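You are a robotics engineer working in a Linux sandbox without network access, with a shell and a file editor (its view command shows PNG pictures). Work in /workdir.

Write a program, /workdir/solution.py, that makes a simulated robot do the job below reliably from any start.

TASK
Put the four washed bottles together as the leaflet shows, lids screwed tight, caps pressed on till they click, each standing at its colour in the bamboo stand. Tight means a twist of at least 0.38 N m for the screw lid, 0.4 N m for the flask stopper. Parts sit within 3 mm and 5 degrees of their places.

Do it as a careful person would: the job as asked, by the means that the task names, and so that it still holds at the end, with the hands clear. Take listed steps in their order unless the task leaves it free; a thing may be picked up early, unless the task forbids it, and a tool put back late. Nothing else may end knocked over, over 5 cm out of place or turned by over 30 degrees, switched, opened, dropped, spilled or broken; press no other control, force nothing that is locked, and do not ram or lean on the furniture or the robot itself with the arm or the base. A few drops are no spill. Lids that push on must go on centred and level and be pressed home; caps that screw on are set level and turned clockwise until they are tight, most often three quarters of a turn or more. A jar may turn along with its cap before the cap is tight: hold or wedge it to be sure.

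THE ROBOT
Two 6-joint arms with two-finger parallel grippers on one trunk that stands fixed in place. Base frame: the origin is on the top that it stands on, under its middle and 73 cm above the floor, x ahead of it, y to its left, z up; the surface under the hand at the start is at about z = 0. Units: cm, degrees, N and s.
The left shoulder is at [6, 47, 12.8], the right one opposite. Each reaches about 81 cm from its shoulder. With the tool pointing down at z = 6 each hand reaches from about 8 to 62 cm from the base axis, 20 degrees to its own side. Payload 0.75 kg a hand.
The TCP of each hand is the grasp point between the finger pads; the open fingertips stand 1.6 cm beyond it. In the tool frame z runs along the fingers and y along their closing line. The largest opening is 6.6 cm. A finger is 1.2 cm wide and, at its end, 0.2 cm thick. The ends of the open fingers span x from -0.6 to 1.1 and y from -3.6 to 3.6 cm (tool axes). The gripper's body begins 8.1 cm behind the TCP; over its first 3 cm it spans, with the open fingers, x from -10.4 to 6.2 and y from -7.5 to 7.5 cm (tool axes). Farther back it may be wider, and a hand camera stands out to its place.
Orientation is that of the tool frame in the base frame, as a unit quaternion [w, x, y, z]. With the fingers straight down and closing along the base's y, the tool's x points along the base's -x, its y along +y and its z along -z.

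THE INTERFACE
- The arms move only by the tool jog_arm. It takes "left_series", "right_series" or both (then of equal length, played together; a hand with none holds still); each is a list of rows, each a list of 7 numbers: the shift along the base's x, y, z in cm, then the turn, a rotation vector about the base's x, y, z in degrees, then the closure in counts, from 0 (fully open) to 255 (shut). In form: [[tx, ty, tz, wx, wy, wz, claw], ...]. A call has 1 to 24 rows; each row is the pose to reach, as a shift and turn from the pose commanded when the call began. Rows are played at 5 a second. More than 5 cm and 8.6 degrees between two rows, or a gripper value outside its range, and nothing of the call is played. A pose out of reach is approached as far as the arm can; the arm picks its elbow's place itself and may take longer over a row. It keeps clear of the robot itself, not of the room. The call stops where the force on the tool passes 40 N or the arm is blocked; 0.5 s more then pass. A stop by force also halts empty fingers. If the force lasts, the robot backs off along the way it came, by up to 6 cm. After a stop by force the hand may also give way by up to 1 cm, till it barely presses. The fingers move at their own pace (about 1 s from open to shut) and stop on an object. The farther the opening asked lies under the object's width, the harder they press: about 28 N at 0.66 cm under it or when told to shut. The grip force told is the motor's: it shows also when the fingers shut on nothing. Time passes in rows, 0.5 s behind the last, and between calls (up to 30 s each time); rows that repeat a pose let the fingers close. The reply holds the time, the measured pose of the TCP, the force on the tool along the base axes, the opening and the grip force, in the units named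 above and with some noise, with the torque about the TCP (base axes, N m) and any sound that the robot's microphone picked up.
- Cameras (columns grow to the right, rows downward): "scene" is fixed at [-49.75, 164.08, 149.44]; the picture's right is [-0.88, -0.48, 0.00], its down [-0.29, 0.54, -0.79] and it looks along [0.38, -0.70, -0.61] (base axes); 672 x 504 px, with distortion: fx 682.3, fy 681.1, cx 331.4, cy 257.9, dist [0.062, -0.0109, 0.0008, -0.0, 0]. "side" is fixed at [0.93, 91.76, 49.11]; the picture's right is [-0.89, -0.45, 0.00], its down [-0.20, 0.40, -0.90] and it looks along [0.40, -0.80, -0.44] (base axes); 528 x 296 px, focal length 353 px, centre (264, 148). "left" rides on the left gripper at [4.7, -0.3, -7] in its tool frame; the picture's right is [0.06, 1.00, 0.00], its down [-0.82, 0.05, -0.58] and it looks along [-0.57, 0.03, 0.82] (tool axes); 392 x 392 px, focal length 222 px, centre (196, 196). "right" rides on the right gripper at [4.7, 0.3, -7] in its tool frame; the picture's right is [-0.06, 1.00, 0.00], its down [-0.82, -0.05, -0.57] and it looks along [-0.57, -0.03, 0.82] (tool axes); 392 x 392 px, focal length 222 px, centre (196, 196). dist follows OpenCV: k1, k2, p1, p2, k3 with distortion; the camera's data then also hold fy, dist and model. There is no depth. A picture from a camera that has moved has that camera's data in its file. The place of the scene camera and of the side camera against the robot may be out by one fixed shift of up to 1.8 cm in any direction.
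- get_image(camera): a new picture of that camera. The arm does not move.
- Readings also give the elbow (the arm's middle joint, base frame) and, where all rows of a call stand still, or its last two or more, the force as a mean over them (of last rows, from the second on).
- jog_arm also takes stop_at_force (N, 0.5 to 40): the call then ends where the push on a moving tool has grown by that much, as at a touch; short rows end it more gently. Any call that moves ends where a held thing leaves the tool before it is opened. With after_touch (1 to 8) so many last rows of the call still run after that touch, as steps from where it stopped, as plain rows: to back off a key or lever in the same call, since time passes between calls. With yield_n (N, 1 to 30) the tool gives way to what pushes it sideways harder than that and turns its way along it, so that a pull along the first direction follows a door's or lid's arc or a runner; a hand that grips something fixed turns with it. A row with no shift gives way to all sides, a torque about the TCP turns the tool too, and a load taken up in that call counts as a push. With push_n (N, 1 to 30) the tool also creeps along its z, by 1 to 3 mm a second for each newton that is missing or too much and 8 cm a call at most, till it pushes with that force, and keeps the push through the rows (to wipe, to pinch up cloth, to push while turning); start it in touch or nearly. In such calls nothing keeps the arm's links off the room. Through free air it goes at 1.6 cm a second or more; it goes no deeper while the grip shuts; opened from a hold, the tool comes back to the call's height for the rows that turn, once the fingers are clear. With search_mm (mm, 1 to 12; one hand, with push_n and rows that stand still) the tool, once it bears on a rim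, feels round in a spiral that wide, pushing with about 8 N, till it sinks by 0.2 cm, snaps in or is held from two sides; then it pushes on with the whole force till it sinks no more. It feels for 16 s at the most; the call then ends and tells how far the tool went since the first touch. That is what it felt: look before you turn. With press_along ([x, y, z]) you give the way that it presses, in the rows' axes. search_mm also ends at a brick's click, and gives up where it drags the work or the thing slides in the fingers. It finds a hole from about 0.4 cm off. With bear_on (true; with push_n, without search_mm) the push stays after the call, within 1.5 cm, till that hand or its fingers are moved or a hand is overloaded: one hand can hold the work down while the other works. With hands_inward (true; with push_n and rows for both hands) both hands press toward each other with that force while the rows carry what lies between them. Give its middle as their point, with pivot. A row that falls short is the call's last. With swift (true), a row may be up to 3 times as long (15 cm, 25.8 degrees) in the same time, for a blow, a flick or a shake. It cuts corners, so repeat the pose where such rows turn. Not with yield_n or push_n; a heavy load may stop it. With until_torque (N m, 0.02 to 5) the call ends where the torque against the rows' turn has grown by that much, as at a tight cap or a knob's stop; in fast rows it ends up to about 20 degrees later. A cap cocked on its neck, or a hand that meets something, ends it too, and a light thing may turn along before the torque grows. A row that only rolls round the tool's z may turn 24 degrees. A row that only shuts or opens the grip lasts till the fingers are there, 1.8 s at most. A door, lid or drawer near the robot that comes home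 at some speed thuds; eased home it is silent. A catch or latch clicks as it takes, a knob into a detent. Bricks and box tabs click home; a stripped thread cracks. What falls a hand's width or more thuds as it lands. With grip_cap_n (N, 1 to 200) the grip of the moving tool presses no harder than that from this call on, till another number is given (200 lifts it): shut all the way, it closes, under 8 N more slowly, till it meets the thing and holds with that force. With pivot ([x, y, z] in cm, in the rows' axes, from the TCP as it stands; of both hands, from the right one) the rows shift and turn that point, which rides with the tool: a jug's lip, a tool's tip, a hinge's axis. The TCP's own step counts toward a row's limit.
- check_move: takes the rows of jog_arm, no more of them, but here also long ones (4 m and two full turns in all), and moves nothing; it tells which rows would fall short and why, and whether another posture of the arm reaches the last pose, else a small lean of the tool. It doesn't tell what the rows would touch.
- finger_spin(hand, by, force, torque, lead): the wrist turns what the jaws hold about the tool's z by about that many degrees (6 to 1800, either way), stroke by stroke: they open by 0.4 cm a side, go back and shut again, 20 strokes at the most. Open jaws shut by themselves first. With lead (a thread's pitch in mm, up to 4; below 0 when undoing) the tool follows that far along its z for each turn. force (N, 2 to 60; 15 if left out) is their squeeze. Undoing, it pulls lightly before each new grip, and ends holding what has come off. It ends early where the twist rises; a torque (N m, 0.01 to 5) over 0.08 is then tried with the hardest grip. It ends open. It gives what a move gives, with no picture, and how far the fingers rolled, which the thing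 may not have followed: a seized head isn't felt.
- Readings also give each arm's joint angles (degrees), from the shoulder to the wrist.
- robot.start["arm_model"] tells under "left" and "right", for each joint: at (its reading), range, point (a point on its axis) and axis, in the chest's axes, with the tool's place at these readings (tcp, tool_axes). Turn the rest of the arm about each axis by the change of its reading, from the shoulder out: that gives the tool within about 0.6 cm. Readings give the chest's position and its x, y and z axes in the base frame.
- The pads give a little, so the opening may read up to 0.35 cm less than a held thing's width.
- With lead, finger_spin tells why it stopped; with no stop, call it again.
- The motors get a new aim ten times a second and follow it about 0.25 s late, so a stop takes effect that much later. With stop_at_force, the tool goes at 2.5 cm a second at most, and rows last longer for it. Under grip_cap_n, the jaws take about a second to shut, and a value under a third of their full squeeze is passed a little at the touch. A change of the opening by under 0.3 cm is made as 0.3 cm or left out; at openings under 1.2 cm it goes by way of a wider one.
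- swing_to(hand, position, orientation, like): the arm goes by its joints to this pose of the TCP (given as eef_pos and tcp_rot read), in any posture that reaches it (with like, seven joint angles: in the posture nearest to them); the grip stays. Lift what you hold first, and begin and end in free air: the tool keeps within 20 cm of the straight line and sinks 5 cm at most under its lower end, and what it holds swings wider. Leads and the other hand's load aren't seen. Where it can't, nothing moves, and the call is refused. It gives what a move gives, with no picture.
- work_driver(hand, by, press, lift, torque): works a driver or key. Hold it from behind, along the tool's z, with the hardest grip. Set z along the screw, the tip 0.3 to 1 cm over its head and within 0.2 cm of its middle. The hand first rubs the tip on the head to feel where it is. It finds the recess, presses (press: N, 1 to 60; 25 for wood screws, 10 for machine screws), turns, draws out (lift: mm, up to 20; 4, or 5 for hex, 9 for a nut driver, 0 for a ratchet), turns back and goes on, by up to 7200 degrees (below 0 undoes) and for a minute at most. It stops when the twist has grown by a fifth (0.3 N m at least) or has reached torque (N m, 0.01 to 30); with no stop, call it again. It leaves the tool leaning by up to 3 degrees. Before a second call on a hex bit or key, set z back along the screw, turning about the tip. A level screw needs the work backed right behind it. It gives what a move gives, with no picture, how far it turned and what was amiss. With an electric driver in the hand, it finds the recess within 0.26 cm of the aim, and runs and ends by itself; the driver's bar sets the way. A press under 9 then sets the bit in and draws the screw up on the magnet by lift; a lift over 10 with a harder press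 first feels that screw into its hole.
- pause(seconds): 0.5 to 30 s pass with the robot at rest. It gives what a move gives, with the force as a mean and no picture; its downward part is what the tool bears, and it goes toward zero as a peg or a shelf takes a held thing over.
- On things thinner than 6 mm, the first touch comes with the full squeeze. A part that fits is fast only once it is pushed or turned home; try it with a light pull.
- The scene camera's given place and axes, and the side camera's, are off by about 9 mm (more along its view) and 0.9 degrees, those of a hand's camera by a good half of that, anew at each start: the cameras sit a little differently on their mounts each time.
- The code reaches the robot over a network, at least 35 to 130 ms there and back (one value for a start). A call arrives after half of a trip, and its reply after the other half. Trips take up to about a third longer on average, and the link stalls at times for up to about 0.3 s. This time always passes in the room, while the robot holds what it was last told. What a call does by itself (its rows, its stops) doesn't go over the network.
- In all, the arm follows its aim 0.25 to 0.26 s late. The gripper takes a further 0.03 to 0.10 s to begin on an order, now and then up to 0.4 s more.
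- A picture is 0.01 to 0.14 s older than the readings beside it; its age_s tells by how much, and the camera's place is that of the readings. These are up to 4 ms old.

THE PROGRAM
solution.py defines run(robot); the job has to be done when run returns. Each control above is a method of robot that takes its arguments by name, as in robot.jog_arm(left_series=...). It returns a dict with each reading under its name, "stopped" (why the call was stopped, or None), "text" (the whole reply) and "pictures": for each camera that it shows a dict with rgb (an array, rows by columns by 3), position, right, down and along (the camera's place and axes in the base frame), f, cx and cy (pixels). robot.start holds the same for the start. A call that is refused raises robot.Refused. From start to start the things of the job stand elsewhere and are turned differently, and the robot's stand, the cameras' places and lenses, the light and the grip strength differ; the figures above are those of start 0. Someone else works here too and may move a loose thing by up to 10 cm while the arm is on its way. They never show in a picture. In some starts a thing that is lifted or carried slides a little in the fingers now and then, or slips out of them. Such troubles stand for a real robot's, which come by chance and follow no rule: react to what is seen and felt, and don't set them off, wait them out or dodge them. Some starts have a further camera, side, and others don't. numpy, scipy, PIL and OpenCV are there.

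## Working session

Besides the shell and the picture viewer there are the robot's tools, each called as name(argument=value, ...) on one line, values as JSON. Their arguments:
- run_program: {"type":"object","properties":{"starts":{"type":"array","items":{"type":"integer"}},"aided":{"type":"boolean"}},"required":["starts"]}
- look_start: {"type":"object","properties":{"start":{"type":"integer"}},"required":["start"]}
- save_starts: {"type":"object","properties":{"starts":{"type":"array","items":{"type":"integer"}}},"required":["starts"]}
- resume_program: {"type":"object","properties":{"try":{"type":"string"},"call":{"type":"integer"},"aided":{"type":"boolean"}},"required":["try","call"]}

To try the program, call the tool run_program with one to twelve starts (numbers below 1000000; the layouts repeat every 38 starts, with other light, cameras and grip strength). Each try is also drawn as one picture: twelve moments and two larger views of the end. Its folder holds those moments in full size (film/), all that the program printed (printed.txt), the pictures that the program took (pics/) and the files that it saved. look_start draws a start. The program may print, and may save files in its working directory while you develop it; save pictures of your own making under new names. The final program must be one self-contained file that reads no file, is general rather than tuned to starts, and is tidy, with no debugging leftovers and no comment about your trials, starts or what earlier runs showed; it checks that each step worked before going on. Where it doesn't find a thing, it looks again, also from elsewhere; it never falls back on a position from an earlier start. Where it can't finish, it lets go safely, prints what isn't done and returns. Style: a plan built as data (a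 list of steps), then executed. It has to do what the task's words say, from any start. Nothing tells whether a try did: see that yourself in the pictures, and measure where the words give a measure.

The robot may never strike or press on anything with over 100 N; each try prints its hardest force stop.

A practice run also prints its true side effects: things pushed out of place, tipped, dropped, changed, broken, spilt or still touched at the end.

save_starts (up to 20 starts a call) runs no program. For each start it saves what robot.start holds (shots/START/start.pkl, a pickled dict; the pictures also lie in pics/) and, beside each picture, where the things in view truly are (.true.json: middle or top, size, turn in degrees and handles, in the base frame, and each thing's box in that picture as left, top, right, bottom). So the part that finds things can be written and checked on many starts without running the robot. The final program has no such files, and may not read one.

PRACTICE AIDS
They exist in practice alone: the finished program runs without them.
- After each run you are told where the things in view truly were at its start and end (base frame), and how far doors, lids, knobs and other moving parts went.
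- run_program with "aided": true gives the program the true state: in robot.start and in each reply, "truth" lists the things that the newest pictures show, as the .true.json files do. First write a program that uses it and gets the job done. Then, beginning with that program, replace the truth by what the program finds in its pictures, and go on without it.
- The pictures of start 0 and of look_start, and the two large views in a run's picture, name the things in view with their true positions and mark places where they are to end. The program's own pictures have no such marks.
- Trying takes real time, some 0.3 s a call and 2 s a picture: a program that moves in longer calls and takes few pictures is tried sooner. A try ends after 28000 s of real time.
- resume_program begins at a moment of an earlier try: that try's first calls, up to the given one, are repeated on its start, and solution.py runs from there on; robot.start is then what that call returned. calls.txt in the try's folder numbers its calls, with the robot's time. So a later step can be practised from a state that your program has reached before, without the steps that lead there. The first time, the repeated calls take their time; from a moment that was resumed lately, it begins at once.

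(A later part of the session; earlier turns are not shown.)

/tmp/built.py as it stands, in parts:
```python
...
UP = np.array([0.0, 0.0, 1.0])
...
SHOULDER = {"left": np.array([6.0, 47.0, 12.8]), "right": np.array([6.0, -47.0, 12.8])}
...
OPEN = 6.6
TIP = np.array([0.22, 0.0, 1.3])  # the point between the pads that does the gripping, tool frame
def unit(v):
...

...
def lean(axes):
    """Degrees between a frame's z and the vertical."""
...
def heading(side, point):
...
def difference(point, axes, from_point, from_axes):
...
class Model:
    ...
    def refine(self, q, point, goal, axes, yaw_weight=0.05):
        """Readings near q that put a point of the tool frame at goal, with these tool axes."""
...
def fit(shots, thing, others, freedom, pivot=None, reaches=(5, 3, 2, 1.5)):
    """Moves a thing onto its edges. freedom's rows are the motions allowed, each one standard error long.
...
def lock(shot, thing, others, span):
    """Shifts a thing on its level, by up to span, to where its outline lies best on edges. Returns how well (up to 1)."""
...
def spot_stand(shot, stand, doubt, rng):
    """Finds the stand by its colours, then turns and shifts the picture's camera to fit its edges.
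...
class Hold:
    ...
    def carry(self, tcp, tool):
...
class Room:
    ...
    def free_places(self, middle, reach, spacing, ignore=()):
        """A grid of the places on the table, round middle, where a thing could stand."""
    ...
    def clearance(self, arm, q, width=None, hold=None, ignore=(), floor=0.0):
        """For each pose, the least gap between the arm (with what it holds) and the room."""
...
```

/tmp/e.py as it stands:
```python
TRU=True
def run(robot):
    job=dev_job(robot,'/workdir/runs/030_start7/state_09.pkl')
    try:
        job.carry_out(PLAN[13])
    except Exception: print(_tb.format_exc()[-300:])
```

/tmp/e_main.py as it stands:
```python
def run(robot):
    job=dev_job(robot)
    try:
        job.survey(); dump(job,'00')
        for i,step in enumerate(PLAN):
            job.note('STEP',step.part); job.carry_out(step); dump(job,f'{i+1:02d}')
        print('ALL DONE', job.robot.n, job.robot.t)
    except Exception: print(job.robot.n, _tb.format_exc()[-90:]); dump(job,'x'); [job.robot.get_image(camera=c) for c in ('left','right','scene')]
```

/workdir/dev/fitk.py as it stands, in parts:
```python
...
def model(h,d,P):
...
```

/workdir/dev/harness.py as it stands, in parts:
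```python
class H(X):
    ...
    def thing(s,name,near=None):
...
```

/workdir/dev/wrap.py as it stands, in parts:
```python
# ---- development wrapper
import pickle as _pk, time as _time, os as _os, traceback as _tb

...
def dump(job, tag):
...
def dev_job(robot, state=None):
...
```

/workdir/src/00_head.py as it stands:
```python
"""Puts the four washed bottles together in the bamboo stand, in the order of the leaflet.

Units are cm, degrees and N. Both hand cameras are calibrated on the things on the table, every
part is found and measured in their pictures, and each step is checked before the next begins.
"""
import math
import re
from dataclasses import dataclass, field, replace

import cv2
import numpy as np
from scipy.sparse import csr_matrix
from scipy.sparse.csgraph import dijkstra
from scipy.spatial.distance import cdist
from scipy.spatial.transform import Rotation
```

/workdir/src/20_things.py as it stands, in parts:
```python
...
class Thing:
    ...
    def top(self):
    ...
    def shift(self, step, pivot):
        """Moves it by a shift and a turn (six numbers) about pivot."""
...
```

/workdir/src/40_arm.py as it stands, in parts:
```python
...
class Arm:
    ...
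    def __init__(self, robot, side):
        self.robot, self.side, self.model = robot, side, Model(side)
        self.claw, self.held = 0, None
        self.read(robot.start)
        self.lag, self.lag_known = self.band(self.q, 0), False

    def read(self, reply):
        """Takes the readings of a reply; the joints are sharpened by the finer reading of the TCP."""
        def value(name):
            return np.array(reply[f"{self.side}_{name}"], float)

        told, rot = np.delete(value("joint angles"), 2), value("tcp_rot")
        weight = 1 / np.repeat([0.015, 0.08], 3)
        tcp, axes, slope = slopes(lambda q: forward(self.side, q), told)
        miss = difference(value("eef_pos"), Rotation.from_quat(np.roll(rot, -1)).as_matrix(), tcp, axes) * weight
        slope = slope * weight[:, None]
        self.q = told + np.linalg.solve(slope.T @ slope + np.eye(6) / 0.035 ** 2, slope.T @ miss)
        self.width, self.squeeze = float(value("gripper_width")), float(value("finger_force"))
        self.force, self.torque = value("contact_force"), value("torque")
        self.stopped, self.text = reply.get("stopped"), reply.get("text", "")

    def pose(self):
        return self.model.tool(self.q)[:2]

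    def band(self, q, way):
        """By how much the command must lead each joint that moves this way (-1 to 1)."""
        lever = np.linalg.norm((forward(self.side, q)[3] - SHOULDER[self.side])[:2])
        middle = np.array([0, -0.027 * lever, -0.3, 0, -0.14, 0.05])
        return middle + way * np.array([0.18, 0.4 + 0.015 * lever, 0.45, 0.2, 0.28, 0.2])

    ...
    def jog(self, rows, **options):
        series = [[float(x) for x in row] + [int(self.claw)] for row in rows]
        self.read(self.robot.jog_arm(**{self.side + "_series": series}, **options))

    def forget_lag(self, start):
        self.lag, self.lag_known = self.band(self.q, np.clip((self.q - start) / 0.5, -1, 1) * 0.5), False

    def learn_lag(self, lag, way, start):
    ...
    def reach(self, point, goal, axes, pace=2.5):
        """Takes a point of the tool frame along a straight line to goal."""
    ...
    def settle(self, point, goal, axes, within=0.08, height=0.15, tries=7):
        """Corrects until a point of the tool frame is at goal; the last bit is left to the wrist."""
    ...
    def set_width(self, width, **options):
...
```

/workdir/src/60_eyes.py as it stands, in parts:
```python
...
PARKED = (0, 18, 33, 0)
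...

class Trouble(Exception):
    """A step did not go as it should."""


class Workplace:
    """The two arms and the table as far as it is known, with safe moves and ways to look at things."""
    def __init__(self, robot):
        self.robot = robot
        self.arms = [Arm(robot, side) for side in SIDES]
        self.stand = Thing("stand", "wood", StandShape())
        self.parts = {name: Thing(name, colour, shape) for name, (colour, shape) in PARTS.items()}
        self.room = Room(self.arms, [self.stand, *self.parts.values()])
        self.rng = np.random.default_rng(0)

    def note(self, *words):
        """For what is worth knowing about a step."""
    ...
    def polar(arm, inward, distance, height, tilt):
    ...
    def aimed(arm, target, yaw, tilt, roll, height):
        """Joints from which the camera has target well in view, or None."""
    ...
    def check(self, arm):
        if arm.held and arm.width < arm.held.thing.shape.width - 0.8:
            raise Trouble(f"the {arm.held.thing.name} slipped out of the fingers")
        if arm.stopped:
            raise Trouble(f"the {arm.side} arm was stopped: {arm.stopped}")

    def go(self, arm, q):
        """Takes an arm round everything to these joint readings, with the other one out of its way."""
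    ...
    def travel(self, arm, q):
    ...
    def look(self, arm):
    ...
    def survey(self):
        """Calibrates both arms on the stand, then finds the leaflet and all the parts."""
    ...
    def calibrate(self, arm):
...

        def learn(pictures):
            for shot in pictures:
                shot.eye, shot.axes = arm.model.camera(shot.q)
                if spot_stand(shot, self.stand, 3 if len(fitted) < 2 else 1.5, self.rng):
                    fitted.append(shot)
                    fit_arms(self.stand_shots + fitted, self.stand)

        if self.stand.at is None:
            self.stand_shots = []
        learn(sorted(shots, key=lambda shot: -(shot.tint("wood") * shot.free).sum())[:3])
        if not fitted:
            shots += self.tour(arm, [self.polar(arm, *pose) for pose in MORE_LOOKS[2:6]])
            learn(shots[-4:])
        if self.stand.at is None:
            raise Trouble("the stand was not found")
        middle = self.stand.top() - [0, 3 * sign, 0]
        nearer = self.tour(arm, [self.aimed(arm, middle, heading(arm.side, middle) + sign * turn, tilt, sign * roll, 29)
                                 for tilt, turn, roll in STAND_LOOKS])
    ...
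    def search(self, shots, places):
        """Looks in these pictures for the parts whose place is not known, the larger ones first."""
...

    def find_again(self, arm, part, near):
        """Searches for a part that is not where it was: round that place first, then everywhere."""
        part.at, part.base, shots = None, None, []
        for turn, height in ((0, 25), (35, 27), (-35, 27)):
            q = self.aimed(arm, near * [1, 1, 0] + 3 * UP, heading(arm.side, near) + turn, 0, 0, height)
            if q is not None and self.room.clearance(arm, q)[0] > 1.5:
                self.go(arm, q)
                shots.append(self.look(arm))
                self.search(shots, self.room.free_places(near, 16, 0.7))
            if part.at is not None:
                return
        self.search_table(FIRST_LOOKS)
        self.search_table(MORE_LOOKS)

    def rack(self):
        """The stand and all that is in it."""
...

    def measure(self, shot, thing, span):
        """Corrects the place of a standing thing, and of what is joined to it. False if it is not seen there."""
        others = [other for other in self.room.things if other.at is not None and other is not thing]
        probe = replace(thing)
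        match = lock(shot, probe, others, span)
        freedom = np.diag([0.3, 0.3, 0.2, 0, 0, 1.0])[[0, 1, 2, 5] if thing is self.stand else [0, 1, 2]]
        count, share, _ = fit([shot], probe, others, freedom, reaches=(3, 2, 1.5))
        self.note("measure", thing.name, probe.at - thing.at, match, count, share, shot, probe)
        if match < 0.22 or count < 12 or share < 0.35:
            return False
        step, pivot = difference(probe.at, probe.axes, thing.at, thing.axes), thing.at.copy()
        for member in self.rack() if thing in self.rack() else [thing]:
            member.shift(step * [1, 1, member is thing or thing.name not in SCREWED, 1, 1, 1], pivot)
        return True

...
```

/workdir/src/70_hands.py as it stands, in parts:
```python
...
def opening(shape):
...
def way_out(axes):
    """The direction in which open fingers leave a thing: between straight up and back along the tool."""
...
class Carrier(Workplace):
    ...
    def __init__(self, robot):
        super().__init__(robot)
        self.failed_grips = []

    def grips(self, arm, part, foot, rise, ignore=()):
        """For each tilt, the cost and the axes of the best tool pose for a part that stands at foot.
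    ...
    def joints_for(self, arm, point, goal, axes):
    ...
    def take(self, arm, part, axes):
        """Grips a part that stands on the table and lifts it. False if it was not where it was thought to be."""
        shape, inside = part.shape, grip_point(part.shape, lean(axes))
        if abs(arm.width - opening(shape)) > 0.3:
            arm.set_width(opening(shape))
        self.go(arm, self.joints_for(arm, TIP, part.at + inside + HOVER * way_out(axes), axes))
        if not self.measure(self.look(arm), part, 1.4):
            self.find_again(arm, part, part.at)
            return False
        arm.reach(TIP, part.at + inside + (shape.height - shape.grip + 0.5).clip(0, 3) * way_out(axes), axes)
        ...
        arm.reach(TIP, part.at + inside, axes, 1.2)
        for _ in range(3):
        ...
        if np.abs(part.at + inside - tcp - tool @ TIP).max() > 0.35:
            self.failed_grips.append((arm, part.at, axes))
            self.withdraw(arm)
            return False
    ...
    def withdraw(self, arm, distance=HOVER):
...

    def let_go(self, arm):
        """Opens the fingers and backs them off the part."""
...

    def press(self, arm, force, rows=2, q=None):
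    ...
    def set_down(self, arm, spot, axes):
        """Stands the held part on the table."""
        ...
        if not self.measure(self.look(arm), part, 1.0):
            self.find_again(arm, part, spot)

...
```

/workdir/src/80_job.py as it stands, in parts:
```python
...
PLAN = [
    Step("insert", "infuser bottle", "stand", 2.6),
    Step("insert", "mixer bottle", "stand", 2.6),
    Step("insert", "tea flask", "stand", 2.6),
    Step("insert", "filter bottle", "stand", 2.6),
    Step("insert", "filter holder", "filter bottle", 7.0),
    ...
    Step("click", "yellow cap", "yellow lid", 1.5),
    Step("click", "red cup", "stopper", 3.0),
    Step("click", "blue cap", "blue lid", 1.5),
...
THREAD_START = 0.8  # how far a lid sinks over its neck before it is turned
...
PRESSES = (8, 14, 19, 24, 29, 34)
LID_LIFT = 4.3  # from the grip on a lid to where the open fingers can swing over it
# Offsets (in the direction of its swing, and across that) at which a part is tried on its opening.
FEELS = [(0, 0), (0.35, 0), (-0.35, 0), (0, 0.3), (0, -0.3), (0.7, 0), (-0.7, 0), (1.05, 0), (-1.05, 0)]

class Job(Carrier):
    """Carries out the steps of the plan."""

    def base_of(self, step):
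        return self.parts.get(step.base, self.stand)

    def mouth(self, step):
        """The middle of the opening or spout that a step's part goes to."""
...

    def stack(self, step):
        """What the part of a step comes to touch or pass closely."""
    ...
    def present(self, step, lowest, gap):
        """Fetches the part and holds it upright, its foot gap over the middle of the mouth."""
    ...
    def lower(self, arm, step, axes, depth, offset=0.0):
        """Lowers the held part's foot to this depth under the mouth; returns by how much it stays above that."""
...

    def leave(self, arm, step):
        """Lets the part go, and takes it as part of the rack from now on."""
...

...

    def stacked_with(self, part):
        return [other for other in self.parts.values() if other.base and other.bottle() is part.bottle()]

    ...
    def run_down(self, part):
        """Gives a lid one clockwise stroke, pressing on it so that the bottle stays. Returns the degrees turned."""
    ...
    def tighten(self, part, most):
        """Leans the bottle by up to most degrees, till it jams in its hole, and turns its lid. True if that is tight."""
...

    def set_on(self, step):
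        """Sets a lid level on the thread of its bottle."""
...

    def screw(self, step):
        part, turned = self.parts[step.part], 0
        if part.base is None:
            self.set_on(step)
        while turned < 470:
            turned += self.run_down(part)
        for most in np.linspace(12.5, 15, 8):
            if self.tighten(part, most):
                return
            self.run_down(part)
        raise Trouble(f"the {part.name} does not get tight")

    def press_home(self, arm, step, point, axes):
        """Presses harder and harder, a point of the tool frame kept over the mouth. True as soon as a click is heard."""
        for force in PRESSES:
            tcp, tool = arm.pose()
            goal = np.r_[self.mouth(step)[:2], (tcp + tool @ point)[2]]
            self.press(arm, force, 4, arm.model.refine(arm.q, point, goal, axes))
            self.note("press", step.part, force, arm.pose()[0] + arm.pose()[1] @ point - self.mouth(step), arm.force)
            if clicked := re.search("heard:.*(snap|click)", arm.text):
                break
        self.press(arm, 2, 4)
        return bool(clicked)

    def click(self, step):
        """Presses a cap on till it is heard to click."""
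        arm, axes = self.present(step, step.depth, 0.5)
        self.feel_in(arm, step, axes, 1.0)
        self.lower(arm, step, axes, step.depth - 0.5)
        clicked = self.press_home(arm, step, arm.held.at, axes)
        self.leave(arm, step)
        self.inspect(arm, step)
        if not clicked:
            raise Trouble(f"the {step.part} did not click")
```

```bash
cd /workdir && python3 - <<'E'
def edit(p,*pairs):
    s=open(p).read()
    for a,b in pairs:
        assert s.count(a)==1,(p,a,s.count(a)); s=s.replace(a,b)
    open(p,'w').write(s)
edit('src/00_head.py',('''import Rotation

''','''import Rotation


class Trouble(Exception):
    """A step did not go as it should."""

'''))
edit('src/40_arm.py',('''self.claw, self.held = 0, None
''','''self.claw, self.held, self.heard = 0, None, set()
'''),('''reply.get("text", "")
''','''reply.get("text", "")
        self.heard.update(re.findall("[a-z]+", " ".join(re.findall("heard:(.*)", self.text))))
'''),('''        self.read(self.robot.jog_arm(**{self.side + "_series": series}, **options))
''','''        try:
            self.read(self.robot.jog_arm(**{self.side + "_series": series}, **options))
        except self.robot.Refused as refusal:
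            raise Trouble(f"a move of the {self.side} arm was refused: {refusal}") from refusal
'''),('''    def band(self, q, way):''','''    def has_lost(self):
        return self.held is not None and self.width < self.held.thing.shape.width - 0.8

    def band(self, q, way):'''))
edit('src/60_eyes.py',('''

class Trouble(Exception):
    """A step did not go as it should."""
''',''),('if arm.held and arm.width < arm.held.thing.shape.width - 0.8:','if arm.has_lost():'),
('''        self.rng = np.random.default_rng(0)
''','''        self.rng = np.random.default_rng(0)
        self.stand_shots = []
'''),('''        if self.stand.at is None:
            self.stand_shots = []
        learn''','''        learn'''),
('''    def find_again(self, arm, part, near):
        """Searches for a part that is not where it was: round that place first, then everywhere."""
        part.at, part.base, shots = None, None, []
        for turn, height in ((0, 25), (35, 27), (-35, 27)):
            q = self.aimed(arm, near * [1, 1, 0] + 3 * UP, heading(arm.side, near) + turn, 0, 0, height)
            if q is not None and self.room.clearance(arm, q)[0] > 1.5:
                self.go(arm, q)
                shots.append(self.look(arm))
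                self.search(shots, self.room.free_places(near, 16, 0.7))
            if part.at is not None:
                return
''','''    def looks_at(self, target):
        """Yields pictures of a place, one after the other, from several sides and with either arm."""
        for arm in sorted(self.arms, key=lambda arm: np.linalg.norm(target - SHOULDER[arm.side])):
            for turn in (0, 35, -35):
                q = self.aimed(arm, target, heading(arm.side, target) + turn, 0, 0, 27)
                if q is not None and self.room.clearance(arm, q)[0] > 1.5:
                    self.go(arm, q)
                    yield self.look(arm)

    def find_again(self, part):
        """Searches for a part that is not where it was: round that place first, then everywhere."""
        near, part.at, part.base, shots = part.at, None, None, []
        for shot in () if near is None else self.looks_at(near * [1, 1, 0] + 3 * UP):
            shots.append(shot)
            self.search(shots, self.room.free_places(near, 16, 0.7))
            if part.at is not None:
                return
'''),
('''    def measure(self, shot, thing, span):''','''    def find_rack(self):
        """Measures the stand anew, also if it has been moved."""
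        for shot in self.looks_at(self.stand.top()):
            if self.measure(shot, self.stand, 2.0):
                return
            seen = replace(self.stand, at=None)
            if spot_stand(shot, seen, 0.5, self.rng):
                step, pivot = difference(seen.at, seen.axes, self.stand.at, self.stand.axes), self.stand.at.copy()
                for member in self.rack():
                    member.shift(step, pivot)
        raise Trouble("the stand is not seen")

    def measure(self, shot, thing, span):'''))
edit('src/70_hands.py',('''        self.failed_grips = []
''','''        self.failed_grips = []  # the arm, the place and the tool axes of each
        self.last_grip = None
'''),('''1.4):
            self.find_again(arm, part, part.at)''','''1.4):
            self.find_again(part)'''),('''                self.find_again(arm, part, part.at)''','''                self.find_again(part)'''),('self.find_again(arm, part, spot)','self.find_again(part)'),
('''            self.failed_grips.append((arm, part.at, axes))
''','''            self.failed_grips.append(self.last_grip)
'''),('''        if abs(arm.width - opening(shape)) > 0.3:
''','''        self.last_grip = arm, part.at, axes
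        self.get_clear(arm)
        if abs(arm.width - opening(shape)) > 0.3:
'''),
('''    def let_go(self, arm):''','''    def get_clear(self, arm):
        """Backs a hand off whatever it is close to; what it holds goes straight up."""
        for _ in range(6):
            if self.room.clearance(arm, arm.q, hold=arm.held)[0] > 0.6:
                break
            tcp, tool = arm.pose()
            arm.reach(TIP, tcp + tool @ TIP + 2 * (UP if arm.held else way_out(tool)), tool, 1.2)

    def free_hand(self, arm):
        """Gets a hand empty and clear of everything; a part that it still holds goes back to where it was taken."""
        if arm.has_lost():
            arm.held.carry(*arm.pose())
            arm.held = None
            self.withdraw(arm)
        elif arm.held:
            self.failed_grips.append(self.last_grip)
            self.get_clear(arm)
            self.set_down(arm, self.last_grip[1] * [1, 1, 0], self.last_grip[2])
        elif arm.claw == 255 and arm.width > 1:
            arm.set_width(OPEN)
            self.withdraw(arm)
        self.get_clear(arm)
        if arm.claw:
            arm.set_width(OPEN)

    def let_go(self, arm):'''))
s=open('src/80_job.py').read()
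a=s.index('    def leave(self'); b=s.index('    def stacked_with')
s=s[:a]+'''    def seat(self, step):
        """Takes a step's part as part of the rack from now on."""
        part = self.parts[step.part]
        part.base, part.at, part.axes = self.base_of(step), self.mouth(step) - step.depth * UP, np.eye(3)

    def is_seated(self, shot, step):
        """Whether this picture shows a step's part upright at its place."""
        part = self.parts[step.part]
        self.measure(shot, self.base_of(step), 0.8)
        others = [thing for thing in self.room.things if thing.at is not None and thing is not part]
        probe = replace(part)
        match = lock(shot, probe, others, 0.8)
        count, share, _ = fit([shot], probe, others, np.diag([.3, .3, .4, 3, 3, 0])[:5], probe.top(), (3, 2, 1.5))
        self.note("inspect", part.name, probe.top() - part.top(), lean(probe.axes), match, count, share, shot, probe)
        return match > 0.2 and share > 0.35 and np.abs(probe.top() - part.top()).max() < 0.7 and lean(probe.axes) < 6

    def looks_seated(self, step):
        return any(self.is_seated(shot, step) for shot in self.looks_at(self.parts[step.part].top()))

    def leave(self, arm, step):
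        """Lets the part go, and checks in a picture that it has got to its place."""
        self.let_go(arm)
        self.seat(step)
        if not self.is_seated(self.look(arm), step) and not self.looks_seated(step):
            self.doubt(step, "is not seen to sit right")

    def doubt(self, step, reason):
        """Searches the table for a part that was not confirmed at its place; if it is not there, it is left."""
        part = self.parts[step.part]
        self.find_again(part)
        if part.at is not None:
            raise Trouble(f"the {part.name} fell off")
        self.seat(step)
        print(f"The {part.name} {reason}.")

    def feel_in(self, arm, step, axes, depth):
        """Feels with the held part's foot for the opening, most of all in the direction that it can swing in."""
        frame = np.array([unit(np.cross(axes[:, 1], UP)), axes[:, 1]]) * (0.17 if step.action == "click" else 0.3)
        for k, offset in enumerate(FEELS @ frame):
            if k:
                arm.reach(arm.held.at, self.mouth(step) + offset + 0.5 * UP, axes, 1.0)
                arm.settle(arm.held.at, self.mouth(step) + offset + 0.5 * UP, axes, 0.07, 0.25, 4)
            if self.lower(arm, step, axes, depth, offset) < 0.55:
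                return offset
        raise Trouble(f"the {step.part} does not go in")

    def insert(self, step):
        """Lowers a part into its opening as far as the fingers can follow, and lets it go."""
        if self.parts[step.part].base is None:
            depth = min(step.depth - 0.1, self.parts[step.part].shape.grip - 0.15)
            arm, axes = self.present(step, depth, 0.55)
            offset = self.feel_in(arm, step, axes, 1.0) if depth > 1.3 else np.zeros(3)
            if self.lower(arm, step, axes, depth, offset) > 0.6:
                raise Trouble(f"the {step.part} does not go down to its seat")
            self.leave(arm, step)

    def sink(self, step):
        """Lets a part go in the mouth of its bottle, and listens for it to land."""
        arm, axes = self.present(step, 0.6, 0.4)
        if self.lower(arm, step, axes, 0.6) > 0.6:
            raise Trouble(f"the {step.part} does not go in")
        arm.heard.clear()
        self.let_go(arm)
        self.seat(step)
        if "thud" not in arm.heard:
            self.doubt(step, "was not heard to land")

'''+s[b:]
a=s.index('    def set_on(self')
s=s[:a]+'''    def screw(self, step):
        """Sets a lid level on the thread of its bottle, runs it down and tightens it."""
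        part, turned = self.parts[step.part], 0
        if part.base is None:
            arm, axes = self.present(step, THREAD_START, 0.5)
            self.feel_in(arm, step, axes, THREAD_START + 0.1)
            self.press(arm, 5)
            self.note("set on", arm.held.thing.at - self.mouth(step))
            self.leave(arm, replace(step, depth=THREAD_START))
        while turned < 470:
            turned += self.run_down(part)
        for most in np.linspace(12.5, 15, 8):
            if self.tighten(part, most):
                return self.seat(step)
            self.run_down(part)
        raise Trouble(f"the {part.name} does not get tight")

    def press_home(self, arm, step, point, axes):
        """Presses harder and harder, a point of the tool frame kept over the mouth. True as soon as a click is heard."""
        for force in PRESSES:
            tcp, tool = arm.pose()
            self.press(arm, force, 4, arm.model.refine(arm.q, point, np.r_[self.mouth(step)[:2], (tcp + tool @ point)[2]], axes))
            self.note("press", step.part, force, arm.pose()[0] + arm.pose()[1] @ point - self.mouth(step), arm.force)
            if arm.heard & CLICKS:
                break
        self.press(arm, 2, 4)
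        return bool(arm.heard & CLICKS)

    def press_with_tips(self, step):
        """Presses on the middle of a cap with shut fingers. True if it is heard to click."""
        part = self.parts[step.part]
        options = [(cost, arm, axes) for arm in self.arms
                   for cost, axes in zip(*self.grips(arm, part, part.top() - part.shape.grip * UP, 3, self.stack(step)))]
        _, arm, axes = min(options, key=lambda option: option[0])
        self.go(arm, self.joints_for(arm, FINGERTIP, part.top() + 2.5 * UP, axes))
        if not self.measure(self.look(arm), part, 0.8):
            raise Trouble(f"the {part.name} is not seen at its place")
        arm.set_width(0)
        arm.reach(FINGERTIP, part.top() + 0.6 * UP, axes, 1.0)
        arm.settle(FINGERTIP, part.top() + 0.6 * UP, axes, 0.15, 0.3, 3)
        arm.heard.clear()
        clicked = self.press_home(arm, step, FINGERTIP, axes)
        self.withdraw(arm)
        arm.set_width(OPEN)
        return clicked

    def click(self, step):
        """Presses a cap on till it is heard to click."""
        if self.parts[step.part].base is None:
            arm, axes = self.present(step, step.depth, 0.5)
            arm.heard.clear()
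            self.feel_in(arm, step, axes, 1.0)
            self.lower(arm, step, axes, step.depth - 0.4)
            clicked = self.press_home(arm, step, arm.held.at, axes)
            self.leave(arm, step)
            if clicked:
                return
        if not self.press_with_tips(step):
            print(f"The {step.part} was not heard to click.")

    def recover(self, step):
        """After a trouble: empties the hands, and finds out where the stand and the step's part are now."""
        part = self.parts[step.part]
        for arm in self.arms:
            self.free_hand(arm)
        near = part.at
        if part.base is None:
            part.at = None
        self.find_rack()
        if near is not None and np.linalg.norm((near - self.mouth(step))[:2]) < 2.5:
            self.seat(step)
            if self.looks_seated(step):
                return
        part.at = near
        self.find_again(part)

    def carry_out(self, step):
        """Does one step, and begins it anew after a trouble."""
        actions = {"insert": self.insert, "sink": self.sink, "screw": self.screw, "click": self.click}
        for attempt in range(ATTEMPTS):
            try:
                if attempt:
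                    self.recover(step)
                return actions[step.action](step)
            except Trouble as trouble:
                print(f"Trouble: {trouble}.")
                self.note("TROUBLE", trouble)
        raise Trouble(f"gave up on the {step.part}")

    def finish(self):
        """Leaves both hands empty and well clear of everything."""
        for arm in self.arms:
            try:
                self.free_hand(arm)
                self.travel(arm, self.polar(arm, *PARKED))
            except Trouble as trouble:
                print(f"Trouble: {trouble}.")


def run(robot):
    job, steps = Job(robot), list(PLAN)
    try:
        job.survey()
        while steps:
            job.carry_out(steps[0])
            steps.pop(0)
    except Trouble as trouble:
        print(f"Stopping: {trouble}.")
    job.finish()
    for step in steps:
        print(f"Not done: {step.action} {step.part} ({step.base}).")
    if not steps:
        print("All steps are done.")
'''
a=s.index('# Offsets (in the direction'); b=s.index('\n\n\nclass Job')
s=s[:a]+'''FINGERTIP = np.array([0.22, 0.0, 1.6])
CLICKS = {"click", "snap"}
ATTEMPTS = 6
# Offsets (in the direction of its swing, and across that) at which a part is tried on its opening.
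FEELS = np.array([(0, 0), (1, 0), (-1, 0), (.5, .9), (-.5, -.9), (.5, -.9), (-.5, .9), (2, 0), (-2, 0),
                  (1.5, .9), (-1.5, -.9), (1.5, -.9), (-1.5, .9), (3, 0), (-3, 0)])'''+s[b:]
s=s.replace('"red cup", "stopper", 3.0','"red cup", "stopper", 2.95')
open('src/80_job.py','w').write(s)
E
cat >> dev/wrap.py <<'E'


def dev_run(robot, state=None, first=0, last=19):
    job = dev_job(robot, state); tag = 'b' if state else ''
    try:
        if not state: job.survey(); dump(job, '00')
        for i, step in list(enumerate(PLAN))[first:last]:
            job.note('STEP', step.part); job.carry_out(step); dump(job, f'{i + 1:02d}' + tag)
        if last == 19: job.finish(); print('ALL DONE', job.robot.n, round(job.robot.t), 'cpu', round(_time.process_time()))
    except Exception: print(job.robot.n, _tb.format_exc()[-(60 if isinstance(sys.exc_info()[1], Trouble) else 400):]); dump(job, 'x'); [job.robot.get_image(camera=c) for c in ('left', 'right', 'scene')]
E
sed -i 's/^import pickle as _pk,/import sys, pickle as _pk,/' dev/wrap.py
echo "def run(robot): dev_run(robot)" > /tmp/e_main.py; cp /tmp/e_main.py /tmp/e.py; sh dev/mk.sh
```

```text
(no output)
```

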